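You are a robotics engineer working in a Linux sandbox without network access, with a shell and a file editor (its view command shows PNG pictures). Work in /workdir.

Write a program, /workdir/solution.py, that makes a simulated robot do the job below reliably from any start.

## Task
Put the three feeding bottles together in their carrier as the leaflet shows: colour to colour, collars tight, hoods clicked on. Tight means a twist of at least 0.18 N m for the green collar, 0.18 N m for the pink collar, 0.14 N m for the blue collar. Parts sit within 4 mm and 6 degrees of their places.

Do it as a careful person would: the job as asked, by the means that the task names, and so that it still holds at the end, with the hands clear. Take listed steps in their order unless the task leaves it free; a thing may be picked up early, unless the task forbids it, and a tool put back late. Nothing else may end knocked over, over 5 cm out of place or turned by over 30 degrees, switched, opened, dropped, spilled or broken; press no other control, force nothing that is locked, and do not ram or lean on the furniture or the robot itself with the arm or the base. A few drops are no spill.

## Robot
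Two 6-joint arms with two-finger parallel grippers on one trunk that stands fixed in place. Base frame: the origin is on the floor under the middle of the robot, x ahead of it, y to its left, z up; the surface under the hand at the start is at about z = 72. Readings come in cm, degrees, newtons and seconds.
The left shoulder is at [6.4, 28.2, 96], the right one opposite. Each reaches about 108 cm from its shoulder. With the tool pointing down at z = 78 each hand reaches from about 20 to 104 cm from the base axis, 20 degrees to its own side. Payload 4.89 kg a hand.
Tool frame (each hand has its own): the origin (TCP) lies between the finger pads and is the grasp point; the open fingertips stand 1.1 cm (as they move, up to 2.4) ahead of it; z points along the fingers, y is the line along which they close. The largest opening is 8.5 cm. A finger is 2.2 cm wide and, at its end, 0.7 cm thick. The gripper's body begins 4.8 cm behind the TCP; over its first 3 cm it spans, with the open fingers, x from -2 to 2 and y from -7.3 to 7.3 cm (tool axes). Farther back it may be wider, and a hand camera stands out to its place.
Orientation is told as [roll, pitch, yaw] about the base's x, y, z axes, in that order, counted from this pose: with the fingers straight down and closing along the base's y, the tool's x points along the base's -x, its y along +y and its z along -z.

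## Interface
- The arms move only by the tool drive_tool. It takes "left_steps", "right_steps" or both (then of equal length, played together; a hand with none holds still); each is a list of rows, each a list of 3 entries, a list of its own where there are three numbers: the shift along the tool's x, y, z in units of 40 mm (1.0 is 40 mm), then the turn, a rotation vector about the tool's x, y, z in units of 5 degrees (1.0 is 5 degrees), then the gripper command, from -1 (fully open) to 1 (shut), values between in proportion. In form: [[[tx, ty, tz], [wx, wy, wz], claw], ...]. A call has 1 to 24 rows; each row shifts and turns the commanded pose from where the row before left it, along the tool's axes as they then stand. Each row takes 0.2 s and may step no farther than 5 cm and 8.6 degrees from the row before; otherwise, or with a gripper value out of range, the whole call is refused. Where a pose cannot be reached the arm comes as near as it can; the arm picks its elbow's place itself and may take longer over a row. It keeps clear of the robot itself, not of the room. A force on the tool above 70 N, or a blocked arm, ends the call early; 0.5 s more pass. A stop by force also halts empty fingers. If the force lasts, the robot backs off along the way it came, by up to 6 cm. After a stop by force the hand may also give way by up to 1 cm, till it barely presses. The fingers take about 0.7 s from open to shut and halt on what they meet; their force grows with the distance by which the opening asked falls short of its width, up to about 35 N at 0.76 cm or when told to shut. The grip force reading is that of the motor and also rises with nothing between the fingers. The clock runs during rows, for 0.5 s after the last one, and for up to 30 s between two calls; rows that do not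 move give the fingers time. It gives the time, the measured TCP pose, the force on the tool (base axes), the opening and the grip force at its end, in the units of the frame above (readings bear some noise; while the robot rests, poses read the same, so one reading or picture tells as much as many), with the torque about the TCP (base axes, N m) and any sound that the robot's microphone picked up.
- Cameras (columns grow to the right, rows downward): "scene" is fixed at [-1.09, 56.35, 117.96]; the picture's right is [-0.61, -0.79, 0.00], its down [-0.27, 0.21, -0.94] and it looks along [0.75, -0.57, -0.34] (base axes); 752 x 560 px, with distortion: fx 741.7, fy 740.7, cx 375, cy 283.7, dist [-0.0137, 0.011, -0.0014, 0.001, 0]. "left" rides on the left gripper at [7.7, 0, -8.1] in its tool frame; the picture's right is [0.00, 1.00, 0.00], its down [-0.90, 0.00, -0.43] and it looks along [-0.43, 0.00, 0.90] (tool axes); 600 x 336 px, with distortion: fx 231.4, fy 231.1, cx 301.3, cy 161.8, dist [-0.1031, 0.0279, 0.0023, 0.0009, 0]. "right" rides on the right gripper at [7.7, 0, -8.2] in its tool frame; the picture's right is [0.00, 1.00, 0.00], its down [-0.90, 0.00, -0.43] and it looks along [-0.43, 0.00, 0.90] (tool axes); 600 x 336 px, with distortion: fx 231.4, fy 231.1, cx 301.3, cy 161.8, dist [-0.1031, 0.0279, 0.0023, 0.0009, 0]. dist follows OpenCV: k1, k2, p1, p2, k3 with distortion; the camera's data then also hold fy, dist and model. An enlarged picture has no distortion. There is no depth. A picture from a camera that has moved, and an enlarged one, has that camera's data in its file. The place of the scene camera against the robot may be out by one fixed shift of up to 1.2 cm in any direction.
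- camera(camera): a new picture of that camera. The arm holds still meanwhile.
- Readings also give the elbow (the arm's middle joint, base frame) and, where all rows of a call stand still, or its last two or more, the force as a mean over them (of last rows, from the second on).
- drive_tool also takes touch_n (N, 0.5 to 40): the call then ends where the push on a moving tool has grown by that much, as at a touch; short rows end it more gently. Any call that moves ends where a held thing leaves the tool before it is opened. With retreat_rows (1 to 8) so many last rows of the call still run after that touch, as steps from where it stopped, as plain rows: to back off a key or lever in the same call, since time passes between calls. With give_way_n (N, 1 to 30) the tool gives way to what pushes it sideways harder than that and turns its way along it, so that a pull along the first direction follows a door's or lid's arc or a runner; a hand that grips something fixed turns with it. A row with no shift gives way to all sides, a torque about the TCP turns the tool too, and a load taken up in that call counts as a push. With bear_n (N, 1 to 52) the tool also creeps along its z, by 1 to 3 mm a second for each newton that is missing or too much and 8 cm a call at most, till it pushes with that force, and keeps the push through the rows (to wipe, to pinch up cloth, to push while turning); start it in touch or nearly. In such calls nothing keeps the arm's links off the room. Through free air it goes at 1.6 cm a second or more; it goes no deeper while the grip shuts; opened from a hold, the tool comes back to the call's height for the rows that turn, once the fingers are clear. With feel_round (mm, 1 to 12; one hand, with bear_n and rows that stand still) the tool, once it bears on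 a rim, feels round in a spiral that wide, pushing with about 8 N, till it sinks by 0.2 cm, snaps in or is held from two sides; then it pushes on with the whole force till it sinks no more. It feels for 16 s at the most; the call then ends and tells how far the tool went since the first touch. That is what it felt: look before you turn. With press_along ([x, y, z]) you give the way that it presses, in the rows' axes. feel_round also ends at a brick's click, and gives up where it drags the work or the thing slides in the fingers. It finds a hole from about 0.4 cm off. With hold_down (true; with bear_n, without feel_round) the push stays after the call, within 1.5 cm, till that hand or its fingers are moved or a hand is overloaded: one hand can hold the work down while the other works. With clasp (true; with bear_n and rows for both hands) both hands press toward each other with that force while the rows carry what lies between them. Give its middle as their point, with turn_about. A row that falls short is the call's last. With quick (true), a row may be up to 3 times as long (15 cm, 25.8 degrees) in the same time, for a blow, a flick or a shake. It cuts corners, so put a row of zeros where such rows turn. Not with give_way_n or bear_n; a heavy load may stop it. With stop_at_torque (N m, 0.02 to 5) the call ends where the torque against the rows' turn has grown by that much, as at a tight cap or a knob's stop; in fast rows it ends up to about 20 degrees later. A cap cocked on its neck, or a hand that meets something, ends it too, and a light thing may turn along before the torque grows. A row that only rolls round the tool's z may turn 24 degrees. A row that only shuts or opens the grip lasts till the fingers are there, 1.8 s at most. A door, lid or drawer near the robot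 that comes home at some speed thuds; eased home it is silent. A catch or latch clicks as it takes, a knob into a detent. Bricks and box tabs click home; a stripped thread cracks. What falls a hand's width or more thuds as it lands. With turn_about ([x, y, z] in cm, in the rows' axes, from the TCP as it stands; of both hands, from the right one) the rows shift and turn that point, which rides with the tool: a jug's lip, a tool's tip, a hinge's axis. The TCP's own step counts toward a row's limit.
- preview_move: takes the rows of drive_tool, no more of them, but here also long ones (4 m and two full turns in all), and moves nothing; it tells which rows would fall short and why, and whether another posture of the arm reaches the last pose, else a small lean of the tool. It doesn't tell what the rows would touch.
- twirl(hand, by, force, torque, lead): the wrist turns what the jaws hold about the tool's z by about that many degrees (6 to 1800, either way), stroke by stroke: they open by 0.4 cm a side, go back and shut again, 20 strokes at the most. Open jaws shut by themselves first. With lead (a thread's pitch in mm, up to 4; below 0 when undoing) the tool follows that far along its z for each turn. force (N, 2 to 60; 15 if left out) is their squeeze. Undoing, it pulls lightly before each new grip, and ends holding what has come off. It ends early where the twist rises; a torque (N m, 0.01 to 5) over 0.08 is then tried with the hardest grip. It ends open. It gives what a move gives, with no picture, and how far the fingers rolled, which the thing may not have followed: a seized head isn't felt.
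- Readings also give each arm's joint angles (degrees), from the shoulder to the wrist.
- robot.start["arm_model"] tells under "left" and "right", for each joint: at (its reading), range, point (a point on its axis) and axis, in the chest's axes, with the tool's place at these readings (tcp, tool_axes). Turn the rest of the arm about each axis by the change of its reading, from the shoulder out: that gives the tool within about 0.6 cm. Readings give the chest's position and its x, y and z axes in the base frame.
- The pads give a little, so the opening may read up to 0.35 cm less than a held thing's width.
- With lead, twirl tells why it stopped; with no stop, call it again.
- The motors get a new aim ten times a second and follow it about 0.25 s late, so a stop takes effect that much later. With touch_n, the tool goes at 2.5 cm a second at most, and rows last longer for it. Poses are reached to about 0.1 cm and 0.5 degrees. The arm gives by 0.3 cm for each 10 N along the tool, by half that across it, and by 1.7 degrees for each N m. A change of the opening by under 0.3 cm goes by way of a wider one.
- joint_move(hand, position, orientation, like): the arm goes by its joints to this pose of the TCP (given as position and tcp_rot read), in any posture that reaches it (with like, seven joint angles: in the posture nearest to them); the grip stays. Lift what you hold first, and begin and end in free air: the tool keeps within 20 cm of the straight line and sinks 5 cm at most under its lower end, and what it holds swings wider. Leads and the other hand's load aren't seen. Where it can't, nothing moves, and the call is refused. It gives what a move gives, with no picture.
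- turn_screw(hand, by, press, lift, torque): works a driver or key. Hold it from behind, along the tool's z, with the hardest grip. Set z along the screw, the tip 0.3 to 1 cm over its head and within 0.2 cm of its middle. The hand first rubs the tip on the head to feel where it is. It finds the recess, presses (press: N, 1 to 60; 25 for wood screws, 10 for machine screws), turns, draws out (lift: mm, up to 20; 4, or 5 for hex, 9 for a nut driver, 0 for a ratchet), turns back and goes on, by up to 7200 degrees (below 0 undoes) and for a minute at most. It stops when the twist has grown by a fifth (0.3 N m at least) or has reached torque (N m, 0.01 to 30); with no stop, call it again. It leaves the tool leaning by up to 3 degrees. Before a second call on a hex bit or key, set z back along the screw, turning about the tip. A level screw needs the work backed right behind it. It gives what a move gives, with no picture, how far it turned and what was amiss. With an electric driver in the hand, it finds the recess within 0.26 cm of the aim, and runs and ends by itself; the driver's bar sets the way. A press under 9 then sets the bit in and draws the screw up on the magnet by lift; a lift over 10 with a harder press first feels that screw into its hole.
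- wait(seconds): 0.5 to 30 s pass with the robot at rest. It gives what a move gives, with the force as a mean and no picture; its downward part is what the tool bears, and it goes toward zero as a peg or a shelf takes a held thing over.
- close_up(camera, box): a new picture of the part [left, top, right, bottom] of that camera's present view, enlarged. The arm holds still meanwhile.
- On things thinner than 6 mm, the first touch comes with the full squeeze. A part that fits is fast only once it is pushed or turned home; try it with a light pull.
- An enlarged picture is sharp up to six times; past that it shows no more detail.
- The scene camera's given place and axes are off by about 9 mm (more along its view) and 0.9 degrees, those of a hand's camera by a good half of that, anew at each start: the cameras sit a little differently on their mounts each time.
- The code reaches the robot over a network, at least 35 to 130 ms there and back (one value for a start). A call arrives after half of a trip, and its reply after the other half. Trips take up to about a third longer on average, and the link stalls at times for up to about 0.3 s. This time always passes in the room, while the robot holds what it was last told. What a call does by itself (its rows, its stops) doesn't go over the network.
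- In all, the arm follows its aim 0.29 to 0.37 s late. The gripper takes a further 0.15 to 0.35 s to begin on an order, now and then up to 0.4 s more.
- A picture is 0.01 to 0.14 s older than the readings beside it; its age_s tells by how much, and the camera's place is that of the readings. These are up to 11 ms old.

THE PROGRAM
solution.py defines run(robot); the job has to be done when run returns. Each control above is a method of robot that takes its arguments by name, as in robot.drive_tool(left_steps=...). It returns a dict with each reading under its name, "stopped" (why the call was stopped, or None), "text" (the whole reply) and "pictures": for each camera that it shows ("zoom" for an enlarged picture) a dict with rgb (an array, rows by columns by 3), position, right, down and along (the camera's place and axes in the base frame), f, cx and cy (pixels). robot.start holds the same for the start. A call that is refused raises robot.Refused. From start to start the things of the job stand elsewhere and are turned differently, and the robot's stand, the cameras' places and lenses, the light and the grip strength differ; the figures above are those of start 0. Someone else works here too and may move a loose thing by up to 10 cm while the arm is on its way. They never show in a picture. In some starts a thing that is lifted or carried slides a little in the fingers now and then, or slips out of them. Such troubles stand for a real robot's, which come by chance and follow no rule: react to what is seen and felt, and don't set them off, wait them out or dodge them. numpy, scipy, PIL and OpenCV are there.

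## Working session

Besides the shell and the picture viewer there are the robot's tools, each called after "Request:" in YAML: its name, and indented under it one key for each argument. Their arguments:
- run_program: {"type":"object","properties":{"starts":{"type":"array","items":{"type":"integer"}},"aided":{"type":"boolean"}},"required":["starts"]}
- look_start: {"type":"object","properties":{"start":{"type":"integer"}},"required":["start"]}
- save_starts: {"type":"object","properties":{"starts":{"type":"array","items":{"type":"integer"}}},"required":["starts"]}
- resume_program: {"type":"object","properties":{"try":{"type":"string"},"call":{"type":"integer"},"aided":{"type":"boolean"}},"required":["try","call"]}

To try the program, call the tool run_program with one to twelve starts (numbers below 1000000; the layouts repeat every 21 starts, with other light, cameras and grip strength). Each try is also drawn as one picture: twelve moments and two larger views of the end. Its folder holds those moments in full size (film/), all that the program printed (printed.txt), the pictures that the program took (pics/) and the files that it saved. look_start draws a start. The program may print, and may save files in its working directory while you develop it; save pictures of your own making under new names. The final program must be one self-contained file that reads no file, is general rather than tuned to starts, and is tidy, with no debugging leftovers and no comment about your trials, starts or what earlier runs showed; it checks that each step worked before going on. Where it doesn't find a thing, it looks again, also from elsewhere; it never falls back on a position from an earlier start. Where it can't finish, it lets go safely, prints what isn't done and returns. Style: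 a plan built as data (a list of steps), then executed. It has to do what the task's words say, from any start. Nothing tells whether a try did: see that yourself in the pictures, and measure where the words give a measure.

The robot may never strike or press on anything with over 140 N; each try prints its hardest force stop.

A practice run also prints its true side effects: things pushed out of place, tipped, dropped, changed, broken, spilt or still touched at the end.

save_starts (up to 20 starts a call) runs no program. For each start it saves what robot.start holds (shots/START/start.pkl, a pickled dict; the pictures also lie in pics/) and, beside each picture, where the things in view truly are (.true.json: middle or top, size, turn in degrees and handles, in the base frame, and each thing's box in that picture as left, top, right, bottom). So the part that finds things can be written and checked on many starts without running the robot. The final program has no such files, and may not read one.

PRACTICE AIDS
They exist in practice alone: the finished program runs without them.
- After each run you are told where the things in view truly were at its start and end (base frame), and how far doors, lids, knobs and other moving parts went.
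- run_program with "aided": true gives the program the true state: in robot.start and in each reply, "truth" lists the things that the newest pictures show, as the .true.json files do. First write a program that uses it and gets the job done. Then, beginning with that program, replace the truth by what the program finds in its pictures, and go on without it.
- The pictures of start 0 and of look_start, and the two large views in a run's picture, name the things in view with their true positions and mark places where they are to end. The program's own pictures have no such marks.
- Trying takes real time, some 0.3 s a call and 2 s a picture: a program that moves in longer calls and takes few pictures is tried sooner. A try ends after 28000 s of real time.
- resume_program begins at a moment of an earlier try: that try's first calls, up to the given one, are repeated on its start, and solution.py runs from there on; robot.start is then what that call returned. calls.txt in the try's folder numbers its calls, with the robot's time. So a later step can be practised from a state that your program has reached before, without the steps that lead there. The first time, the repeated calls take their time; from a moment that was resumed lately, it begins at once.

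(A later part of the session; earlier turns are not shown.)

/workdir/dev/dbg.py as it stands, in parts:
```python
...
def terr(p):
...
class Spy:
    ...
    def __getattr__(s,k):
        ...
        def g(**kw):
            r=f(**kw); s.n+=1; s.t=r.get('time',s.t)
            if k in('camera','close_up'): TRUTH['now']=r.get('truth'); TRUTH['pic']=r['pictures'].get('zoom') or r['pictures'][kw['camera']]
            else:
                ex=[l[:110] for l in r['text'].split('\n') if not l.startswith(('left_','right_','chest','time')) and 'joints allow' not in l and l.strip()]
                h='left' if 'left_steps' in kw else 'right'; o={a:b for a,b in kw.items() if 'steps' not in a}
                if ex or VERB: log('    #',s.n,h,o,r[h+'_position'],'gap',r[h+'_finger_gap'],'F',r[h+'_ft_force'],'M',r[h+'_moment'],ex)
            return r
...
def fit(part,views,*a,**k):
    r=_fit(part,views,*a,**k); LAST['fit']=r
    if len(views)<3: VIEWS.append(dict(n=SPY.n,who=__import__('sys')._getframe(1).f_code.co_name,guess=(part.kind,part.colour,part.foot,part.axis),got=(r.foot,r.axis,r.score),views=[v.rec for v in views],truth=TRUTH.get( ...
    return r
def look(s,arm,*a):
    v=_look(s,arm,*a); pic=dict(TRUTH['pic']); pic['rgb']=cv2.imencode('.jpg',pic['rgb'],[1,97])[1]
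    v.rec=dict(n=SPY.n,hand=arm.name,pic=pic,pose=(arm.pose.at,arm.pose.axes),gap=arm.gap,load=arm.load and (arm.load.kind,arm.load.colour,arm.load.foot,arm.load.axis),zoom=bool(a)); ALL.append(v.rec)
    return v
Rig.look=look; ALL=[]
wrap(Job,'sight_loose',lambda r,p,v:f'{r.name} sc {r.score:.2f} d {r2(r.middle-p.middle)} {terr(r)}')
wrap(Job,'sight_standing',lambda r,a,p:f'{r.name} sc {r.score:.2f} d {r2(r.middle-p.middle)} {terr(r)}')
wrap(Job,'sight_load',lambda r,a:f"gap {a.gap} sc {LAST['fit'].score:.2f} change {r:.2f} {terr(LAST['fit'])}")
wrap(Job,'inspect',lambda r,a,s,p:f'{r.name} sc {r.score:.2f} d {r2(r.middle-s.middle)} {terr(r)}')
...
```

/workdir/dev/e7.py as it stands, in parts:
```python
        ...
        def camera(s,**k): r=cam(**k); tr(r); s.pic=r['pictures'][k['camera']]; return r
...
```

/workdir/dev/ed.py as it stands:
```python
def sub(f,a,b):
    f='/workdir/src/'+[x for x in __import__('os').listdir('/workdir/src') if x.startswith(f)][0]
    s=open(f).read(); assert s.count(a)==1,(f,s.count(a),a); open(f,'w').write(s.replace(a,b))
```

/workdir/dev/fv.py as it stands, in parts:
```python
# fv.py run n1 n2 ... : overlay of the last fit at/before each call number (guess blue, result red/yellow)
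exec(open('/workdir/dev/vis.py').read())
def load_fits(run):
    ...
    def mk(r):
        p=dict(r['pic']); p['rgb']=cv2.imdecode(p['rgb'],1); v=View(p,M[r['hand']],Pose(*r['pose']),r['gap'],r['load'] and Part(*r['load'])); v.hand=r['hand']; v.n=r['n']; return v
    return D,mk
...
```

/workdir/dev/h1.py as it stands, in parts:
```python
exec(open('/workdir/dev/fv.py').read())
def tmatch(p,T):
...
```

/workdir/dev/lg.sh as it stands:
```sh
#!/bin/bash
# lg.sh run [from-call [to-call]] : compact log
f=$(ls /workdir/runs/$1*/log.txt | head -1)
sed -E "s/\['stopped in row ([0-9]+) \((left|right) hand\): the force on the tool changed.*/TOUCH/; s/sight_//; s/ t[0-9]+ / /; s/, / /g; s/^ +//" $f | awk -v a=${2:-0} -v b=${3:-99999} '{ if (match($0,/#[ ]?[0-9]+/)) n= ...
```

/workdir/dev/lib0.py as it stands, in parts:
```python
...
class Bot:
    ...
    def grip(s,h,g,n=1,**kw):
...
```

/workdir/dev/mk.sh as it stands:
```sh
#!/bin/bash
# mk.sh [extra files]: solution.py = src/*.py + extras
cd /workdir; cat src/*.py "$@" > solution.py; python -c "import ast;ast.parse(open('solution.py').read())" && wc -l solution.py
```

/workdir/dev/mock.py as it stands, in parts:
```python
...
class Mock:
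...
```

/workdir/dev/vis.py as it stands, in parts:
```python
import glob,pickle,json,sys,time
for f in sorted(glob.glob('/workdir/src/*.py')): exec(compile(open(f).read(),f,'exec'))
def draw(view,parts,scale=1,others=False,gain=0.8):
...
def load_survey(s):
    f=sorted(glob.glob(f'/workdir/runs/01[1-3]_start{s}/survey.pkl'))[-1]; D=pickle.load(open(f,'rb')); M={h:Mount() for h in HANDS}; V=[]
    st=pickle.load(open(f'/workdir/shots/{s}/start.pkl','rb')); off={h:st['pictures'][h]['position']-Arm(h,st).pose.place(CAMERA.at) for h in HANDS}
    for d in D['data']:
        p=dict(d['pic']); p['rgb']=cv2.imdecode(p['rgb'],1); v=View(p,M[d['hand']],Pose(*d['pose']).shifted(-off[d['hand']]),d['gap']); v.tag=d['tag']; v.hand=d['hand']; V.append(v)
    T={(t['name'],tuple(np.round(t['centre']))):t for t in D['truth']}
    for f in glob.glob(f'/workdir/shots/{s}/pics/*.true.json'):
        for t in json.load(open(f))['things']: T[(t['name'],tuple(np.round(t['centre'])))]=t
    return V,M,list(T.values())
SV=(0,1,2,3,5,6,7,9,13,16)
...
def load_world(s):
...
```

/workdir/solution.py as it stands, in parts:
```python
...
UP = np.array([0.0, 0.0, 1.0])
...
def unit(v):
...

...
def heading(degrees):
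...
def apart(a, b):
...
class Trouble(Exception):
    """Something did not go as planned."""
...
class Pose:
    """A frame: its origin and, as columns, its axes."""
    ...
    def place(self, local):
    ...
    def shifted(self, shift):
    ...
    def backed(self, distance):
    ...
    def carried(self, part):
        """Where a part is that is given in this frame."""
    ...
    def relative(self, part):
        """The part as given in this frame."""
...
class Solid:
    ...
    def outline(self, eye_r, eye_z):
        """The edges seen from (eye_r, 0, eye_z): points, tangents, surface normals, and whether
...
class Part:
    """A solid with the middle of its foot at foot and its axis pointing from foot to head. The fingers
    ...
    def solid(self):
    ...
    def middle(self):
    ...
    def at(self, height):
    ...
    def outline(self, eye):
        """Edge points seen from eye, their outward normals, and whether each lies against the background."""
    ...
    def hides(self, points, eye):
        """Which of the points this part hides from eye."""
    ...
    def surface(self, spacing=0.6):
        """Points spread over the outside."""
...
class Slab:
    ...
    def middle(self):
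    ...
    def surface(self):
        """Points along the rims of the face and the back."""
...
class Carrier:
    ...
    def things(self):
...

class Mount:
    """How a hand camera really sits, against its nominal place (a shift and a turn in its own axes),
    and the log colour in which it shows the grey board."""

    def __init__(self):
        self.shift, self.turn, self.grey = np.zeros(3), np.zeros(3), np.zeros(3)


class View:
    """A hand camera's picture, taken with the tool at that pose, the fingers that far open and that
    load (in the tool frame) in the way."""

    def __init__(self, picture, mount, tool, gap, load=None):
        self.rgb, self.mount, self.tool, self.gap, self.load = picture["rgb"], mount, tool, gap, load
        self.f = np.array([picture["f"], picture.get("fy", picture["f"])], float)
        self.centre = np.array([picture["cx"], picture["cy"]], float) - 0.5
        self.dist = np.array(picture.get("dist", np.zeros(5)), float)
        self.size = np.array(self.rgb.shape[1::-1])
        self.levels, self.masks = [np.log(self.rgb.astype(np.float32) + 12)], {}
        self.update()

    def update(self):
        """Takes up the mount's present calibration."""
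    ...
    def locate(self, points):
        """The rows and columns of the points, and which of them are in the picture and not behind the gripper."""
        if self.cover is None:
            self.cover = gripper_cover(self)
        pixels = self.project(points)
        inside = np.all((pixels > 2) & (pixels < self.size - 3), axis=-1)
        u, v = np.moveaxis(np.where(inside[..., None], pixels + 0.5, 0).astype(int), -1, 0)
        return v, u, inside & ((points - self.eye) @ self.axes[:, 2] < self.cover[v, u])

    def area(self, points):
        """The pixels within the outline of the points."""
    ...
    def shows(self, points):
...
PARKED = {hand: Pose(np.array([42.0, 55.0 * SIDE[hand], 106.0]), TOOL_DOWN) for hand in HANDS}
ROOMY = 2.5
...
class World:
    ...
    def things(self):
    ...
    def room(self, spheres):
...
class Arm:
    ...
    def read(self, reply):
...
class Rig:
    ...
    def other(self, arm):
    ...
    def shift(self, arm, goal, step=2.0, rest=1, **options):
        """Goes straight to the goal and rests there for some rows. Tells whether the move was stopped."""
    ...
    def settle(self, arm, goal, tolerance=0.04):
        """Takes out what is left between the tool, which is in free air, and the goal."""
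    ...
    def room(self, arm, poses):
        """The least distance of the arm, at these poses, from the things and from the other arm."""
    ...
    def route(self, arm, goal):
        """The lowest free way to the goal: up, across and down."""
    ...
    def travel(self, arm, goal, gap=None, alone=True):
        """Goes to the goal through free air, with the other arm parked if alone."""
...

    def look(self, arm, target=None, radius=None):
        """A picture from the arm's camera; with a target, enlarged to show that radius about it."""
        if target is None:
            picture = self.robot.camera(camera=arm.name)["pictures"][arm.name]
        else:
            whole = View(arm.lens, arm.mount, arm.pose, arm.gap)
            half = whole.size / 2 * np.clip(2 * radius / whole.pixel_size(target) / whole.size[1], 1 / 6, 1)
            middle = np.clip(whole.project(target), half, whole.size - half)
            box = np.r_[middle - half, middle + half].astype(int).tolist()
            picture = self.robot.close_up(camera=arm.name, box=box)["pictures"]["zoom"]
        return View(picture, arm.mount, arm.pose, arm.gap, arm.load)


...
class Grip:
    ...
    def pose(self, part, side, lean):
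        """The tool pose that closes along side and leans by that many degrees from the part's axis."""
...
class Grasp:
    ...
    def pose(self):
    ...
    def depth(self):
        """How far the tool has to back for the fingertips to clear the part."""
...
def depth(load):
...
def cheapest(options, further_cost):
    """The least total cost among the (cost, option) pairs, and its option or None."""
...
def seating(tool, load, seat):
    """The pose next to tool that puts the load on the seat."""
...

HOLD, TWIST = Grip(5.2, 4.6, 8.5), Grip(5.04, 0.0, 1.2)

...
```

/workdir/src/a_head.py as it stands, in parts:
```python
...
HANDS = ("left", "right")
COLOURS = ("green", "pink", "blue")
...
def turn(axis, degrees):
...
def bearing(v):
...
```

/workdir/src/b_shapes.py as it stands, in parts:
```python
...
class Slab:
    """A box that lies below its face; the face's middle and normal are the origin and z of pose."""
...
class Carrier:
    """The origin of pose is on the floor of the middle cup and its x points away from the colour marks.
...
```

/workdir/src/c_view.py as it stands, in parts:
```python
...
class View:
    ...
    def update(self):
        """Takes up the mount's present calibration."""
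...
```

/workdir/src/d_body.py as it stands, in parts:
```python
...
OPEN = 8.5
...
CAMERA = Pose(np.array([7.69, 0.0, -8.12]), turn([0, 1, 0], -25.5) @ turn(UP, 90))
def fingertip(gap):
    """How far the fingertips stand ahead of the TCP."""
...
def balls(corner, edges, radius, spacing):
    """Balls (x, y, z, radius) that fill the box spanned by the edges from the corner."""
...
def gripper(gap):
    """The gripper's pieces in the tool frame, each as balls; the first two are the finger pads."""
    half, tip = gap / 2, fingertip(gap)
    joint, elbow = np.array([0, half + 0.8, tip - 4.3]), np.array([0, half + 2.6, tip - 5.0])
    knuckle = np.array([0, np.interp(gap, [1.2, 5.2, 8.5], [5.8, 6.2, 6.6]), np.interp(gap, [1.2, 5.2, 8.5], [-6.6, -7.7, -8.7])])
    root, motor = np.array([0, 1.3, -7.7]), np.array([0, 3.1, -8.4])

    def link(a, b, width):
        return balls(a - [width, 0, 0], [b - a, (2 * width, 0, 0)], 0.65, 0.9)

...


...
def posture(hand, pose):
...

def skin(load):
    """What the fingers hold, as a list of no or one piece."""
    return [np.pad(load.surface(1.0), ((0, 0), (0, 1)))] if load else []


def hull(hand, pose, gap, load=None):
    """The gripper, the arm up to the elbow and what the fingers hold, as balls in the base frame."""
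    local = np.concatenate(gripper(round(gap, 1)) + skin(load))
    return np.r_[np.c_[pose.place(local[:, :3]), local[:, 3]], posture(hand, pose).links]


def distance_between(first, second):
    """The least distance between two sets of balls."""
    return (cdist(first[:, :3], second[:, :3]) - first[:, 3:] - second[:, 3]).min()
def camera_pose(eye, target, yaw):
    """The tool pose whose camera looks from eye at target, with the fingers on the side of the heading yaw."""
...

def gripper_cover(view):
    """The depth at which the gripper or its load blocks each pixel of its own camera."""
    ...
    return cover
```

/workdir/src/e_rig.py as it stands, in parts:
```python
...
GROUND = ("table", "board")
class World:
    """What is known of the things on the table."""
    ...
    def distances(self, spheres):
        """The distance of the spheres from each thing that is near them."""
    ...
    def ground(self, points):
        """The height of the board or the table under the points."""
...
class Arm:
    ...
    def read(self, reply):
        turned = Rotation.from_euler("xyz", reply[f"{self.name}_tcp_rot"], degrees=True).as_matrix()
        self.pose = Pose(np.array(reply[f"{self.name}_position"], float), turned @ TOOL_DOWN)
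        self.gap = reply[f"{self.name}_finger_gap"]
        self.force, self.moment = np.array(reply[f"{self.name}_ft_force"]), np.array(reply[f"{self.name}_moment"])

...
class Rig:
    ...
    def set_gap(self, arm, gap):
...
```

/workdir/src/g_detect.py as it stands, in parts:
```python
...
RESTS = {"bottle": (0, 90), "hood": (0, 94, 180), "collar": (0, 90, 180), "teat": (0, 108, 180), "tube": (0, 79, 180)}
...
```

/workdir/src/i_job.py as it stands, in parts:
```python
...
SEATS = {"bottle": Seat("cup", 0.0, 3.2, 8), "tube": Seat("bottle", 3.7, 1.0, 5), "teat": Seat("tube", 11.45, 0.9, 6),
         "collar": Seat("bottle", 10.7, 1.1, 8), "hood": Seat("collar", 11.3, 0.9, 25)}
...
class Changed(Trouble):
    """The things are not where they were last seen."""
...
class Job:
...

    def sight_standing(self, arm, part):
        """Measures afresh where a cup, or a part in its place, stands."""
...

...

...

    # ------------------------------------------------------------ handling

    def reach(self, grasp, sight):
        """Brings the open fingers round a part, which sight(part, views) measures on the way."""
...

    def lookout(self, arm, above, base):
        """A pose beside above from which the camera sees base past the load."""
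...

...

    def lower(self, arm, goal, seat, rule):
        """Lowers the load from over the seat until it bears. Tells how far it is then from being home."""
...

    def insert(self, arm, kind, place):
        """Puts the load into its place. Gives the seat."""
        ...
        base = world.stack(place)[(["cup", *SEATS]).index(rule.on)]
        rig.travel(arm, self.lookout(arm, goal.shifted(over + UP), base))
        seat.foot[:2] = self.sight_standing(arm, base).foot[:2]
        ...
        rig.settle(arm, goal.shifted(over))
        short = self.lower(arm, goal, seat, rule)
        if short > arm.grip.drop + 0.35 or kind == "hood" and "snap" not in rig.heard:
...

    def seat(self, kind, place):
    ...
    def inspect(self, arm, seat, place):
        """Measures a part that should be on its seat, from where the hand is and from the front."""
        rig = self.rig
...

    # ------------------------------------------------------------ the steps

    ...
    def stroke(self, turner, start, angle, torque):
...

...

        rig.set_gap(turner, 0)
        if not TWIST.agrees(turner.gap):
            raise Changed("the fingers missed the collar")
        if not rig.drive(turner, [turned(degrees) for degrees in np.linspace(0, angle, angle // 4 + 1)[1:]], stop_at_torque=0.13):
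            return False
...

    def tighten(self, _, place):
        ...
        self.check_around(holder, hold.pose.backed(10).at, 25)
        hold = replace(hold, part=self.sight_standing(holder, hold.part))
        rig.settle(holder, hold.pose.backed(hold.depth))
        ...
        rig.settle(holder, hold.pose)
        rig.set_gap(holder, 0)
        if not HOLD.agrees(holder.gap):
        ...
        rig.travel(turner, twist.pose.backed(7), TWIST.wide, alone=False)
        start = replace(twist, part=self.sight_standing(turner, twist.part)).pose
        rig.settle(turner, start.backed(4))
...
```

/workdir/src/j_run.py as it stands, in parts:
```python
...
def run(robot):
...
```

View /workdir/dev/o.png

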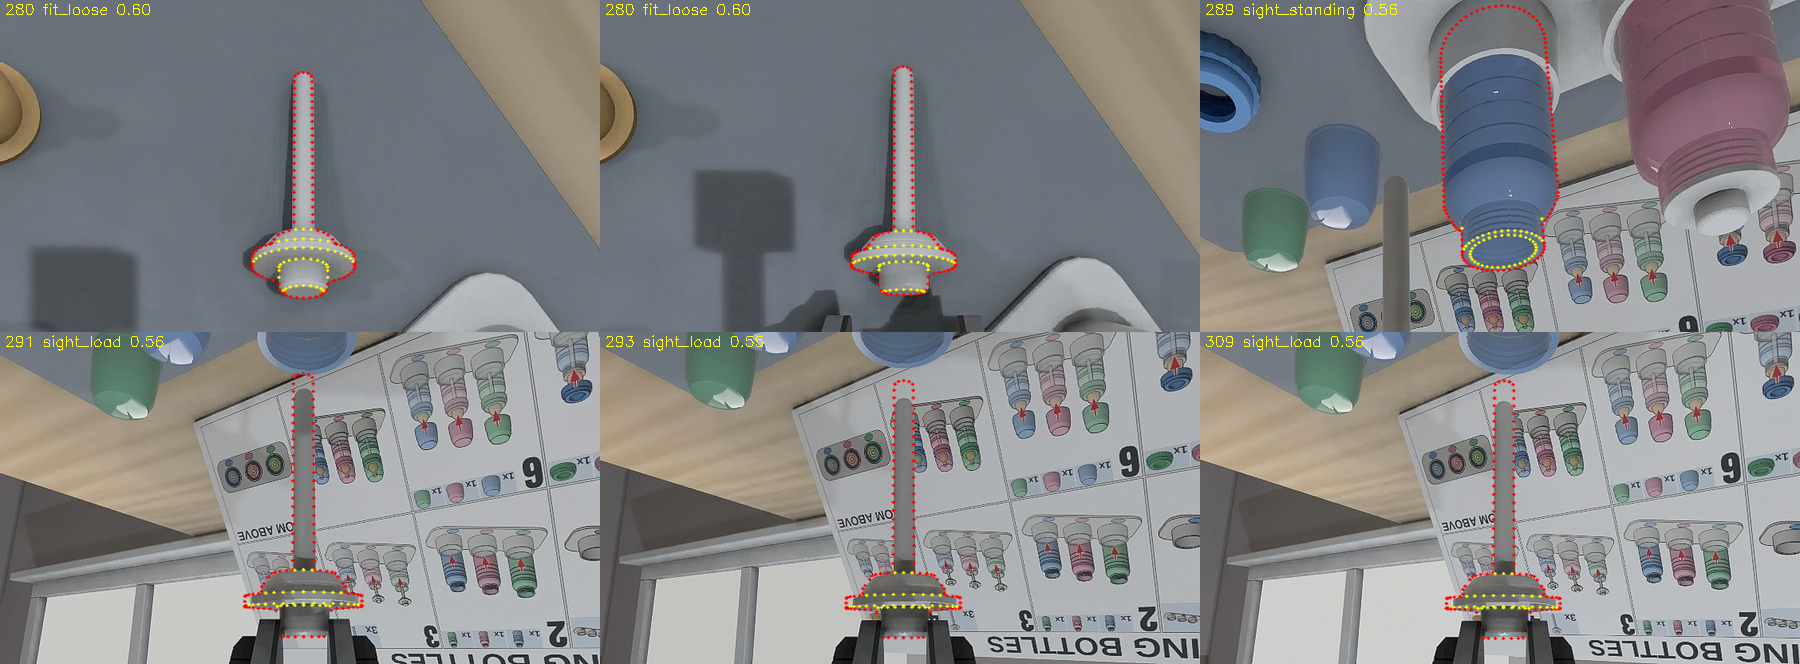

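```bash
cd /workdir && python - <<'E'
exec(open('/workdir/dev/ed.py').read())
sub('c','''    """A hand camera's picture, taken with the tool at that pose, the fingers that far open and that
    load (in the tool frame) in the way."""

    def __init__(self, picture, mount, tool, gap, load=None):
        self.rgb, self.mount, self.tool, self.gap, self.load = picture["rgb"], mount, tool, gap, load
''','''    """A hand camera's picture, taken with the tool at that pose. pieces are the sets of balls, such as
    the fingers, that are in its way."""

    def __init__(self, picture, mount, tool, pieces=()):
        self.rgb, self.mount, self.tool, self.pieces = picture["rgb"], mount, tool, pieces
''')
sub('c','''        if self.cover is None:
            self.cover = gripper_cover(self)
''','''        if self.cover is None:
            self.cover = np.full(self.rgb.shape[:2], np.inf, np.float32)
            for piece in self.pieces:
                rim = (piece[:, None, :3] + (piece[:, None, 3:] + 0.05) * SPOKES).reshape(-1, 3)
                self.cover[self.area(rim) & (self.cover > (depth := ((rim - self.eye) @ self.axes[:, 2]).min()))] = depth
''')
sub('c','''class Mount:''','''SPOKES = unit([spoke for spoke in product((-1, 0, 1), repeat=3) if any(spoke)])


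class Mount:''')
s=open('/workdir/src/d_body.py').read(); i=s.index('def gripper_cover'); open('/workdir/src/d_body.py','w').write(s[:i])
sub('d','''def skin(load):
    """What the fingers hold, as a list of no or one piece."""
    return [np.pad(load.surface(1.0), ((0, 0), (0, 1)))] if load else []


def hull(hand, pose, gap, load=None):
    """The gripper, the arm up to the elbow and what the fingers hold, as balls in the base frame."""
    local = np.concatenate(gripper(round(gap, 1)) + skin(load))
    return np.r_[np.c_[pose.place(local[:, :3]), local[:, 3]], posture(hand, pose).links]
''','''def skin(load):
    """What the fingers hold, as a list of no or one piece."""
    return [np.pad(load.surface(1.0), ((0, 0), (0, 1)))] if load else []


def placed(pose, spheres):
    return np.c_[pose.place(spheres[:, :3]), spheres[:, 3]]


def hull(hand, pose, gap, load=None):
    """The gripper, the arm up to the elbow and what the fingers hold, as balls in the base frame."""
    return np.r_[placed(pose, np.concatenate(gripper(round(gap, 1)) + skin(load))), posture(hand, pose).links]
''')
sub('d','''"""The gripper's pieces in the tool frame, each as balls; the first two are the finger pads."""''','''"""The gripper's pieces in the tool frame, each as balls. The first four are the fingers, the last
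    four the pieces behind the camera."""''')
sub('e','''    def look(self, arm, target=None, radius=None):
        """A picture from the arm's camera; with a target, enlarged to show that radius about it."""
''','''    def look(self, arm, target=None, radius=None, at_load=False):
        """A picture from the arm's camera; with a target, enlarged to show that radius about it."""
''')
sub('e','whole = View(arm.lens, arm.mount, arm.pose, arm.gap)','whole = View(arm.lens, arm.mount, arm.pose)')
sub('e','''        return View(picture, arm.mount, arm.pose, arm.gap, arm.load)
''','''        pieces = [placed(each.pose, piece) for each in self.arms if apart(each.pose.at, arm.pose.at) < 45
                  for piece in gripper(round(each.gap, 1))[:-4 if each is arm else None] + skin(None if at_load else each.load)]
        return View(picture, arm.mount, arm.pose, pieces)
''')
sub('h','''HOLD, TWIST =''','''def plan_lookout(rig, arm, above, base):
    """A pose beside above from which the arm's camera sees base past the load."""
    def hidden(pose):
        view = View(arm.lens, arm.mount, pose, [placed(pose, piece) for piece in gripper(round(arm.gap, 1))[:4] + skin(arm.load)])
        return 1 - view.shows(base.outline(view.eye)[0]).mean() if rig.room(arm, [pose]) > 1.0 else np.inf

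    shifts = [distance * heading(degrees) + rise * UP for distance, degrees, rise in product((3, 6, 9), range(0, 360, 45), (0, 4))]
    return cheapest([(np.linalg.norm(shift) / 40, above.shifted(shift)) for shift in shifts], hidden)[1] or above


def plan_watch(rig, arm, poses, target):
    """A pose from which the other arm's camera sees the target from the side, along the line on which
    this arm's fingers close, while this arm goes through the poses."""
    watcher, side = rig.other(arm), poses[0].axes[:, 1]
    worker = np.concatenate([hull(arm.name, pose, arm.grip.wide) for pose in poses])
    points = target + np.arange(-3, 4)[:, None] * UP
    neighbours = [part for part in rig.world.things() if isinstance(part, Part) and apart(part.middle[:2], target[:2]) > 3]

    def cost(pose):
        spheres = watcher.hull(pose)
        if posture(watcher.name, pose).spare < 8 or min(rig.world.room(spheres), distance_between(spheres, worker)) < ROOMY:
            return np.inf
        try:
            rig.route(watcher, pose)
        except Trouble:
            return np.inf
        return np.any([part.hides(points, pose.place(CAMERA.at)) for part in neighbours], axis=0).mean()

    options = []
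    for yaw, rise, distance in product(range(0, 360, 15), (15, 25, 40), (26, 33)):
        eye = target + distance * (np.sin(np.radians(rise)) * UP - np.cos(np.radians(rise)) * heading(yaw))
        askew = 1 - abs(heading(yaw) @ side)
        options.append((2 * askew + rise / 100 + distance / 60 + apart(eye, watcher.aim.at) / 150, camera_pose(eye, target, yaw)))
    return cheapest(options, cost)[1]


HOLD, TWIST =''')
s=open('/workdir/src/i_job.py').read()
def cut(s,a,b,new): i=s.index(a); j=s.index(b,i); return s[:i]+new+s[j:]
s=cut(s,'    def sight_standing','    # ------------------------------------------------------------ handling','''    def sight_standing(self, part, views):
        """Measures afresh where a cup, or a part in its place, stands."""
        seen = fit(part, views, (0.8, 0.4, 0.2), self.world.things(), 0, lambda _: [(UP, _.foot, part.foot[2], 0.002)])
        if seen.score < 0.25 or apart(seen.foot, part.foot) > 0.6 and not self.just_surveyed:
            raise Changed(f"the {part.name} in the carrier is not where it was")
        return seen

    def sight_load(self, arm):
        """Measures, with both cameras, how the part sits between the fingers. Tells by how much that has changed."""
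        side = arm.pose.axes[:, 1]
        guess = replace(arm.pose.carried(arm.load), pinch=side * np.sqrt(max(1 - arm.gap / arm.grip.width, 0)))
        views = [self.rig.look(each, guess.middle, guess.size + 1, at_load=True) for each in self.rig.arms]

        def centred(part):
            return [(side, part.at(height), side @ arm.pose.at, 0.01) for height in (arm.grip.low, arm.grip.high)]

        seen = max((fit(guess, views, reaches, self.world.things(), lean, centred)
                    for reaches, lean in (((0.5, 0.3, 0.15), 4), ((2.0, 1.0, 0.5, 0.3, 0.15), 15))), key=lambda part: part.score)
        if seen.score < 0.25:
            raise Trouble(f"the {guess.name} cannot be made out between the fingers")
        arm.load = arm.pose.relative(replace(seen, pinch=arm.load.pinch))
        return max(apart(seen.at(height), guess.at(height)) for height in (0, seen.solid.height))

''')
s=cut(s,'    def lookout','    def lower','')
s=cut(s,'        rig.travel(arm, self.lookout','        short = self.lower','''        rig.travel(arm, plan_lookout(rig, arm, goal.shifted(over + UP), base))
        views = [rig.look(arm, base.middle, base.size + 1)]
        rig.shift(arm, goal.shifted(over + UP))
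        head = np.r_[seat.foot[:2], top + 1.5]
        watch = plan_watch(rig, arm, [goal, goal.shifted(over + UP), goal.backed(depth(arm.load) + 3)], head)
        if watch is None:
            raise Trouble(f"there is no place to watch the {seat.name} from")
        rig.travel(rig.other(arm), watch, OPEN, alone=False)
        views.append(rig.look(rig.other(arm), base.middle, base.size + 1))
        seat.foot[:2] = self.sight_standing(base, views).foot[:2]
        for _ in range(3):
            change = self.sight_load(arm)
            goal = seating(goal, arm.load, seat)
            rig.shift(arm, goal.shifted(over))
            if change < 0.3:
                break
        rig.settle(arm, goal.shifted(over), 0.1)
''')
s=cut(s,'        """Measures a part that should be on its seat','    # ------------------------------------------------------------ the steps','''        """Measures, with both cameras, a part that should be on its seat."""
        rig = self.rig
        rig.shift(arm, arm.aim.backed(3))
        views = [rig.look(each, seat.middle, seat.size + 1) for each in rig.arms]
        rig.travel(rig.other(arm), PARKED[rig.other(arm).name], alone=False)
        return fit(seat, views, (1.0, 0.5, 0.25), [thing for thing in self.world.things() if thing is not seat], lean=5)

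''')
s=s.replace('self.sight_standing(holder, hold.part)','self.sight_standing(hold.part, [rig.look(holder, hold.part.middle, 7)])')
s=s.replace('self.sight_standing(turner, twist.part)','self.sight_standing(twist.part, [rig.look(turner, twist.part.middle, 4)])')
open('/workdir/src/i_job.py','w').write(s)
s=open('/workdir/dev/dbg.py').read()
s=s.replace("def look(s,arm,*a):\n    v=_look(s,arm,*a)","def look(s,arm,*a,**k):\n    v=_look(s,arm,*a,**k)")
s=s.replace("gap=arm.gap,load=arm.load and (arm.load.kind,arm.load.colour,arm.load.foot,arm.load.axis),","gap=arm.gap,pieces=[p.astype(np.float32) for p in v.pieces],")
s=s.replace("lambda r,a,p:f'{r.name} sc","lambda r,p,v:f'{r.name} sc")
s=s.replace("{terr(LAST['fit'])}","{terr(a.pose.carried(a.load))}")
s=s.replace("TRUTH['now']=r.get('truth');","TRUTH['now']=(r.get('truth') or [])+(TRUTH['last'] if TRUTH.get('n')==s.n-1 else []); TRUTH['last']=r.get('truth') or []; TRUTH['n']=s.n;")
s=s.replace("(part.kind,part.colour,part.foot,part.axis)","(part.kind,part.colour,part.foot,part.axis,0,part.pinch)")
open('/workdir/dev/dbg.py','w').write(s)
s=open('/workdir/dev/fv.py').read()
s=s.replace("r['gap'],r['load'] and Part(*r['load'])); v.hand","r['pieces']); v.gap=r['gap']; v.hand")
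open('/workdir/dev/fv.py','w').write(s)
s=open('/workdir/dev/vis.py').read()
s=s.replace("v=View(p,M[d['hand']],Pose(*d['pose']).shifted(-off[d['hand']]),d['gap'])","P=Pose(*d['pose']).shifted(-off[d['hand']]); v=View(p,M[d['hand']],P,[placed(P,q) for q in gripper(8.5)[:-4]])")
open('/workdir/dev/vis.py','w').write(s)
E
dev/mk.sh dev/dbg.py; python -m pyflakes solution.py 2>/dev/null | head
```

```text
1750 solution.py
```

Request:
run_program:
  starts: [0]
  aided: true

```text
start 0: the program crashed; ended at 5 s after 3 calls; force stops 0; side effects: none; picture: runs/016_start0/film.png
truly, at the start (base frame, cm): green feeding bottle middle [82.6, 19.9, 78.6], turned 83.0 degrees; vent tube middle [52.2, 24.6, 76.3], turned -26.0 degrees; teat middle [66.7, 25.9, 75.0], turned -141.0 degrees; pink feeding bottle middle [55.8, 9.8, 78.6], turned -91.0 degrees; vent tube middle [77.4, 36.1, 76.3], turned 42.0 degrees; teat middle [50.3, -23.6, 74.0], turned -12.0 degrees; blue feeding bottle middle [54.2, 2.5, 78.6], turned -173.0 degrees; vent tube middle [73.9, 17.5, 74.2], turned -30.0 degrees; teat middle [54.8, 17.5, 75.0], turned 16.0 degrees; green collar middle [63.7, -1.7, 74.0], turned -62.0 degrees; green hood middle [79.7, -31.0, 75.5], turned -24.0 degrees; pink collar middle [52.3, -33.3, 73.7], turned -177.0 degrees; pink hood middle [59.8, -44.6, 74.5], turned 59.0 degrees; blue collar middle [68.7, -25.0, 74.0], turned 150.0 degrees; blue hood middle [77.2, -22.6, 75.5], turned -29.0 degrees; bottle carrier middle [73.9, -3.0, 74.9], turned -90.0 degrees
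truly, at the end (base frame, cm): green feeding bottle middle [82.6, 19.9, 78.6], turned 83.0 degrees; vent tube middle [52.2, 24.6, 76.3], turned -26.0 degrees; teat middle [66.7, 25.9, 75.0], turned -141.0 degrees; pink feeding bottle middle [55.8, 9.8, 78.6], turned -91.0 degrees; vent tube middle [77.4, 36.1, 76.3], turned 42.0 degrees; teat middle [50.3, -23.6, 74.0], turned -12.0 degrees; blue feeding bottle middle [54.2, 2.5, 78.6], turned -173.0 degrees; vent tube middle [73.9, 17.5, 74.2], turned -30.0 degrees; teat middle [54.8, 17.5, 75.0], turned 16.0 degrees; green collar middle [63.7, -1.7, 74.0], turned -62.0 degrees; green hood middle [79.7, -31.0, 75.5], turned -24.0 degrees; pink collar middle [52.3, -33.3, 73.7], turned -177.0 degrees; pink hood middle [59.8, -44.6, 74.5], turned 59.0 degrees; blue collar middle [68.7, -25.0, 74.0], turned 150.0 degrees; blue hood middle [77.2, -22.6, 75.5], turned -29.0 degrees; grey draining board middle [68.5, -3.0, 74.7], turned -90.0 degrees
Traceback (most recent call last):
  File "solution.py", line 1747, in run
    try: _run(SPY)
         ~~~~^^^^^
  File "solution.py", line 1679, in run
    execute(job, PLAN)
    ~~~~~~~^^^^^^^^^^^
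  File "solution.py", line 1667, in execute
    job.set_up()
    ~~~~~~~~~~^^
  File "solution.py", line 1348, in set_up
    world.carrier = find_carrier([rig.look(arm)], world.table)
                    ~~~~~~~~~~~~^^^^^^^^^^^^^^^^^^^^^^^^^^^^^^
  File "solution.py", line 906, in find_carrier
    found = [fit_carrier(guess, [view], (1.0, 0.6)) for view in views for guess in spot_carrier(view, table)
                                                                                   ~~~~~~~~~~~~^^^^^^^^^^^^^
  File "solution.py", line 861, in spot_carrier
    colours, seen = view.sample(grid), view.shows(grid)
                                       ~~~~~~~~~~^^^^^^
  File "solution.py", line 413, in shows
    return self.locate(points)[2]
           ~~~~~~~~~~~^^^^^^^^
  File "solution.py", line 398, in locate
    self.cover[self.area(rim) & (self.cover > (depth := ((rim - self.eye) @ self.axes[:, 2]).min()))] = depth
                                                                                                        ^^^^^
UnboundLocalError: cannot access local variable 'depth' where it is not associated with a value
```

```bash
cd /workdir; dev/lg.sh 016 | grep -v "TOUCH\|^reach.*lean 0" | awk '/^loose/{l=$0;next} {if(l)print l; l=""; print}'
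```

```text
cpu 0 calls 3 time 5.4
```

```bash
cd /workdir && python - <<'E'
exec(open('/workdir/dev/ed.py').read())
sub('c','''                self.cover[self.area(rim) & (self.cover > (depth := ((rim - self.eye) @ self.axes[:, 2]).min()))] = depth
''','''                np.minimum(self.cover, ((rim - self.eye) @ self.axes[:, 2]).min(), out=self.cover, where=self.area(rim))
''')
E
mkdir -p dev/worlds; cat > dev/mkworld.py <<'E'
exec(open('/workdir/dev/vis.py').read())
for s in SV:
    V,W,w,T=load_world(s); L=w.fixed[-1]
    pickle.dump(dict(c=w.carrier.pose.at,leaf=(L.pose.at,L.pose.axes),parts=pickle.load(open(f'/tmp/w{s}.pkl','rb'))),open(f'/workdir/dev/worlds/{s}.pkl','wb'))
E
python dev/mkworld.py
cat > dev/sim.py <<'E'
# logic mock: sim.py [event=...] starts
import glob,pickle,sys,time,copy
for f in sorted(glob.glob('/workdir/src/*.py')): exec(compile(open(f).read(),f,'exec'))
sys.path.insert(0,'/workdir/dev'); from mock import Mock
class Sim(Mock):
    def __init__(s,n,opt):
        Mock.__init__(s,n%20); D=pickle.load(open(f'/workdir/dev/worlds/{n}.pkl','rb')); s.opt=opt; s.rng=np.random.default_rng(int(opt.get('seed',0))+n)
        w=s.w=World(); w.carrier=Carrier(Pose(D['c'],np.eye(3)),COLOURS); w.board=Slab('board','slate',Pose(D['c']+[-6,0,-.6],np.eye(3)),np.array([30,74,1.]))
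        s.pegs=[Part('peg','grey',w.board.pose.place([-9,y,0])) for y in(17,24.5,32)]; s.leaf=Slab('leaflet','paper',Pose(*D['leaf']),np.array([29.7,42,17.]))
        w.fixed=[w.board,s.leaf]+s.pegs; w.loose=[Part(*a) for a in D['parts']]; s.held={}; s.twist=Counter(); s.gap={h:8.5 for h in HANDS}; s.hits=Counter(); s.r.update(stopped=None,text=''); s.picks=0; s.seated=set()
    def rest(s,p,tilt=None,radius=8):
        for k in range(200):
            t=s.rng.choice(RESTS[p.kind]) if tilt is None else tilt; ax=turn(heading(s.rng.uniform(0,360)),t)@UP
            q=Part(p.kind,p.colour,np.r_[p.middle[:2]+s.rng.uniform(-1,1,2)*radius*(1+k/50),0]-ax*p.solid.height/2,ax); X=q.surface(); q.foot=q.foot+UP*((s.w.ground(X)-X[:,2]).max()); X=q.surface()
            if X[:,0].min()>s.w.board.pose.at[0]-19 and all(o is p or o.kind in GROUND or o.distance(X).min()>.5 for o in s.w.things()): break
        p.foot,p.axis=q.foot,q.axis; print('   sim: put',p.name,'at',p.middle.round(1),'tilt',round(p.tilt))
    def drive_tool(s,**k):
        h='left' if 'left_steps' in k else 'right'; stop=None; text=''; s.calls+=1; assert 0<len(k[h+'_steps'])<=24
        for row in k[h+'_steps']:
            old=Pose(*s.P[h]); t=s.t; Mock.drive_tool(s,**{h+'_steps':[row]}); s.t=t+.2; s.calls-=1; P=Pose(*s.P[h]); ask=(1-row[2])*4.25
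            if posture(h,P).spare<0: s.hits['joint']+=1
            if h in s.held:
                p,rel,wd=s.held[h]
                if ask>wd: del s.held[h]; s.drop(p)
                elif p in s.seated and ('stop_at_torque' in k or len(s.held)==2 and p.kind in('collar','bottle')):
                    if p.kind=='collar': s.twist[p]+=bearing(old.axes[:,0]@turn(UP,bearing(P.axes[:,0]))); s.r[h+'_moment']=[0,0,max(0,s.twist[p]-700)*.03]; stop=stop or('stop_at_torque' in k and s.twist[p]>704)
                else:
                    q=P.carried(rel); p.foot,p.axis=q.foot,q.axis; s.seated.discard(p)
                    floor=min([c.foot[2]+SEATS[p.kind].height for c in s.w.carrier.cups.values() if apart(c.foot[:2],p.foot[:2])<1] or [p.foot[2]+(s.w.ground(p.surface())-p.surface()[:,2]).max()])
                    if 'touch_n' in k and p.foot[2]<floor:
                        d=UP*(floor-p.foot[2]); p.foot=p.foot+d; s.P[h]=(P.at+d,P.axes); s.r[h+'_position']=(P.at+d).tolist(); stop='touch'; text='heard: snap'*(p.kind=='hood')
                    elif P.at[2]>88 and s.rng.random()<float(s.opt.get('drop',0)):
                        del s.held[h]; s.rest(p,int(s.opt['tilt']) if 'tilt' in s.opt else None); stop='left'
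            elif ask<s.gap[h]-.2:
                for p in s.w.loose:
                    rel=P.relative(p); X=rel.surface(.15); X=X[(abs(X[:,0])<1.1)&(X[:,2]<fingertip(ask+1.3)-.03)&(X[:,2]>-1.6)&(abs(X[:,1])<s.gap[h]/2+.1)]
                    if len(X) and np.ptp(X[:,1])>ask+.5: s.held[h]=(p,rel,np.ptp(X[:,1])-.05); break
            s.gap[h]=s.r[h+'_finger_gap']=max(ask,s.held[h][2]) if h in s.held else ask
            if h not in s.held: s.r[h+'_moment']=[0,0,0]
            H=hull(h,Pose(*s.P[h]),s.gap[h])
            for o,d in s.w.distances(H).items():
                if d<-.1 and not any(o is v[0] for v in s.held.values()): s.hits[o.kind]+=1
            o=HANDS[h=='left']
            if distance_between(H,hull(o,Pose(*s.P[o]),s.gap[o]))<0: s.hits['arms']+=1
            if stop: break
        s.t+=.6; return dict(s.r,stopped=stop or None,text=text,time=s.t)
    def drop(s,p):
        if any(v[0] is p for v in s.held.values()): return
        for c in s.w.carrier.cups.values():
            if apart(c.foot[:2],p.foot[:2])<1: p.foot=c.foot+UP*(SEATS[p.kind].height-.6*(s.twist[p]>700)); p.axis=UP; s.seated.add(p)
    def camera(s,camera):
        if s.calls>40 and s.rng.random()<float(s.opt.get('move',0)):
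            L=[p for p in s.w.loose if p not in s.seated and not any(v[0] is p for v in s.held.values())]
            if L: p=min(L,key=lambda p:apart(p.middle,s.P[camera][0])); s.rest(p,0 if p.tilt<45 else RESTS[p.kind][1],7)
        return Mock.camera(s,camera)
def fit(part,views,reaches,*a,**k):
    if part.kind in('cup','peg'): return replace(part,score=.5)
    t=min((p for p in S.w.loose if p.name==part.name),key=lambda p:apart(p.middle,part.middle))
    return replace(t,foot=t.foot.copy(),score=.5) if apart(t.middle,part.middle)<reaches[0]+.3 else replace(part,score=0.05)
def filled(part,views,others=()): return .8*(fit(part,views,[1.5]).score>.3)
def detect(wanted,views,world,*a):
    free=[p for p in S.w.loose if p not in S.seated and not any(v[0] is p for v in S.held.values())]; n=Counter(wanted); out=[]
    for p in free:
        if n[p.kind,p.colour]: n[p.kind,p.colour]-=1; out.append(replace(p,foot=p.foot.copy(),score=.5))
    return out
find_carrier=lambda *a:S.w.carrier; fit_carrier=lambda *a,**k:(S.w.carrier,.5); find_board=lambda *a:S.w.board; find_pegs=lambda *a:S.pegs; find_leaflet=lambda *a:S.leaf
opt=dict(a.split('=') for a in sys.argv[1:] if '=' in a)
for n in [int(a) for a in sys.argv[1:] if '=' not in a]:
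    S=Sim(n,opt); t=time.time(); run(S); print('==',n,'seated',len(S.seated),'calls',S.calls,'t',round(S.t),'hits',dict(S.hits),'cpu',round(time.time()-t),flush=True)
E
export OMP_NUM_THREADS=1; python dev/sim.py 0 2>&1 | tail -20 | cut -c1-250
```

```text
Trying to tighten the collar at the green mark: the fingers missed the collar.
Trying to tighten the collar at the pink mark: the fingers missed the collar.
Trying to tighten the collar at the blue mark: the fingers missed the collar.
Trying to tighten the collar at the green mark: the fingers missed the collar.
Trying to tighten the collar at the pink mark: the fingers missed the collar.
Trying to tighten the collar at the blue mark: the fingers missed the collar.
Trying to tighten the collar at the green mark: the fingers missed the collar.
Trying to tighten the collar at the pink mark: the fingers missed the collar.
Trying to tighten the collar at the blue mark: the fingers missed the collar.
Trying to tighten the collar at the green mark: the fingers missed the collar.
Trying to tighten the collar at the pink mark: the fingers missed the collar.
Trying to tighten the collar at the blue mark: the fingers missed the collar.
Trying to tighten the collar at the green mark: the fingers missed the collar.
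Trying to tighten the collar at the pink mark: the fingers missed the collar.
Trying to tighten the collar at the blue mark: the fingers missed the collar.
Not done: tighten the collar at the green mark; tighten the collar at the pink mark; tighten the collar at the blue mark; put the hood at the green mark; put the hood at the pink mark; put the hood at the blue mark
== 0 seated 12 calls 542 t 1144 hits {'collar': 15} cpu 35
```

```bash
cd /workdir && python - <<'E'
exec(open('/workdir/dev/ed.py').read())
sub('i','rig.set_gap(turner, 0)','rig.set_gap(turner, TWIST.tight)')
sub('i','rig.set_gap(holder, 0)','rig.set_gap(holder, HOLD.tight)')
E
export OMP_NUM_THREADS=1; (python dev/sim.py 0 1 2 3 5 > /tmp/a.txt 2>&1 &  python dev/sim.py 6 7 9 13 16 > /tmp/b.txt 2>&1; wait); cat /tmp/a.txt /tmp/b.txt | uniq | cut -c1-200 | head -60
```

```text
All three bottles are put together.
== 0 seated 15 calls 447 t 921 hits {} cpu 21
All three bottles are put together.
== 1 seated 15 calls 447 t 918 hits {} cpu 20
All three bottles are put together.
== 2 seated 15 calls 454 t 955 hits {} cpu 26
All three bottles are put together.
== 3 seated 15 calls 452 t 942 hits {} cpu 24
All three bottles are put together.
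== 5 seated 15 calls 456 t 959 hits {} cpu 26
All three bottles are put together.
== 6 seated 15 calls 456 t 950 hits {} cpu 23
All three bottles are put together.
== 7 seated 15 calls 449 t 933 hits {} cpu 22
All three bottles are put together.
== 9 seated 15 calls 450 t 927 hits {} cpu 27
All three bottles are put together.
== 13 seated 15 calls 459 t 977 hits {} cpu 26
All three bottles are put together.
== 16 seated 15 calls 448 t 930 hits {} cpu 23
```

```bash
cd /workdir && dev/mk.sh dev/dbg.py; cat > dev/ls.sh <<'E'
#!/bin/bash
/workdir/dev/lg.sh "$@" | grep -v "TOUCH\|^reach.*lean 0" | awk '/^loose/{l=$0;next} {if(l)print l; l=""; print}'
E
chmod +x dev/ls.sh
```

```text
1750 solution.py
```

Request:
run_program:
  starts: [0]
  aided: true

```text
start 0: the program ran to its end; ended at 1492 s after 977 calls; force stops 0; side effects: none; picture: runs/017_start0/film.png
truly, at the start (base frame, cm): green feeding bottle middle [82.6, 19.9, 78.6], turned 83.0 degrees; vent tube middle [52.2, 24.6, 76.3], turned -26.0 degrees; teat middle [66.7, 25.9, 75.0], turned -141.0 degrees; pink feeding bottle middle [55.8, 9.8, 78.6], turned -91.0 degrees; vent tube middle [77.4, 36.1, 76.3], turned 42.0 degrees; teat middle [50.3, -23.6, 74.0], turned -12.0 degrees; blue feeding bottle middle [54.2, 2.5, 78.6], turned -173.0 degrees; vent tube middle [73.9, 17.5, 74.2], turned -30.0 degrees; teat middle [54.8, 17.5, 75.0], turned 16.0 degrees; green collar middle [63.7, -1.7, 74.0], turned -62.0 degrees; green hood middle [79.7, -31.0, 75.5], turned -24.0 degrees; pink collar middle [52.3, -33.3, 73.7], turned -177.0 degrees; pink hood middle [59.8, -44.6, 74.5], turned 59.0 degrees; blue collar middle [68.7, -25.0, 74.0], turned 150.0 degrees; blue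 hood middle [77.2, -22.6, 75.5], turned -29.0 degrees; bottle carrier middle [73.9, -3.0, 74.9], turned -90.0 degrees
truly, at the end (base frame, cm): green feeding bottle middle [74.6, 5.1, 79.2], turned 66.0 degrees; vent tube middle [74.7, 5.0, 81.6], turned -43.0 degrees; teat middle [74.7, 5.1, 87.1], turned -158.0 degrees; pink feeding bottle middle [74.4, -3.0, 79.2], turned 177.0 degrees; blue feeding bottle middle [74.4, -11.2, 79.2], turned -131.0 degrees; teat middle [74.4, -11.2, 87.1], turned 27.0 degrees; green collar middle [74.6, 5.1, 84.7], turned -67.0 degrees; green hood middle [74.6, 5.1, 87.5], turned -41.0 degrees; pink collar middle [74.4, -3.0, 84.7], turned -178.0 degrees; pink hood middle [74.4, -3.0, 87.5], turned 89.0 degrees; blue collar middle [74.4, -11.2, 84.7], turned -13.0 degrees; blue hood middle [74.4, -11.2, 87.5], turned 1.0 degrees
Trying to put the hood at the green mark: the left hand fell short.
All three bottles are put together.
```

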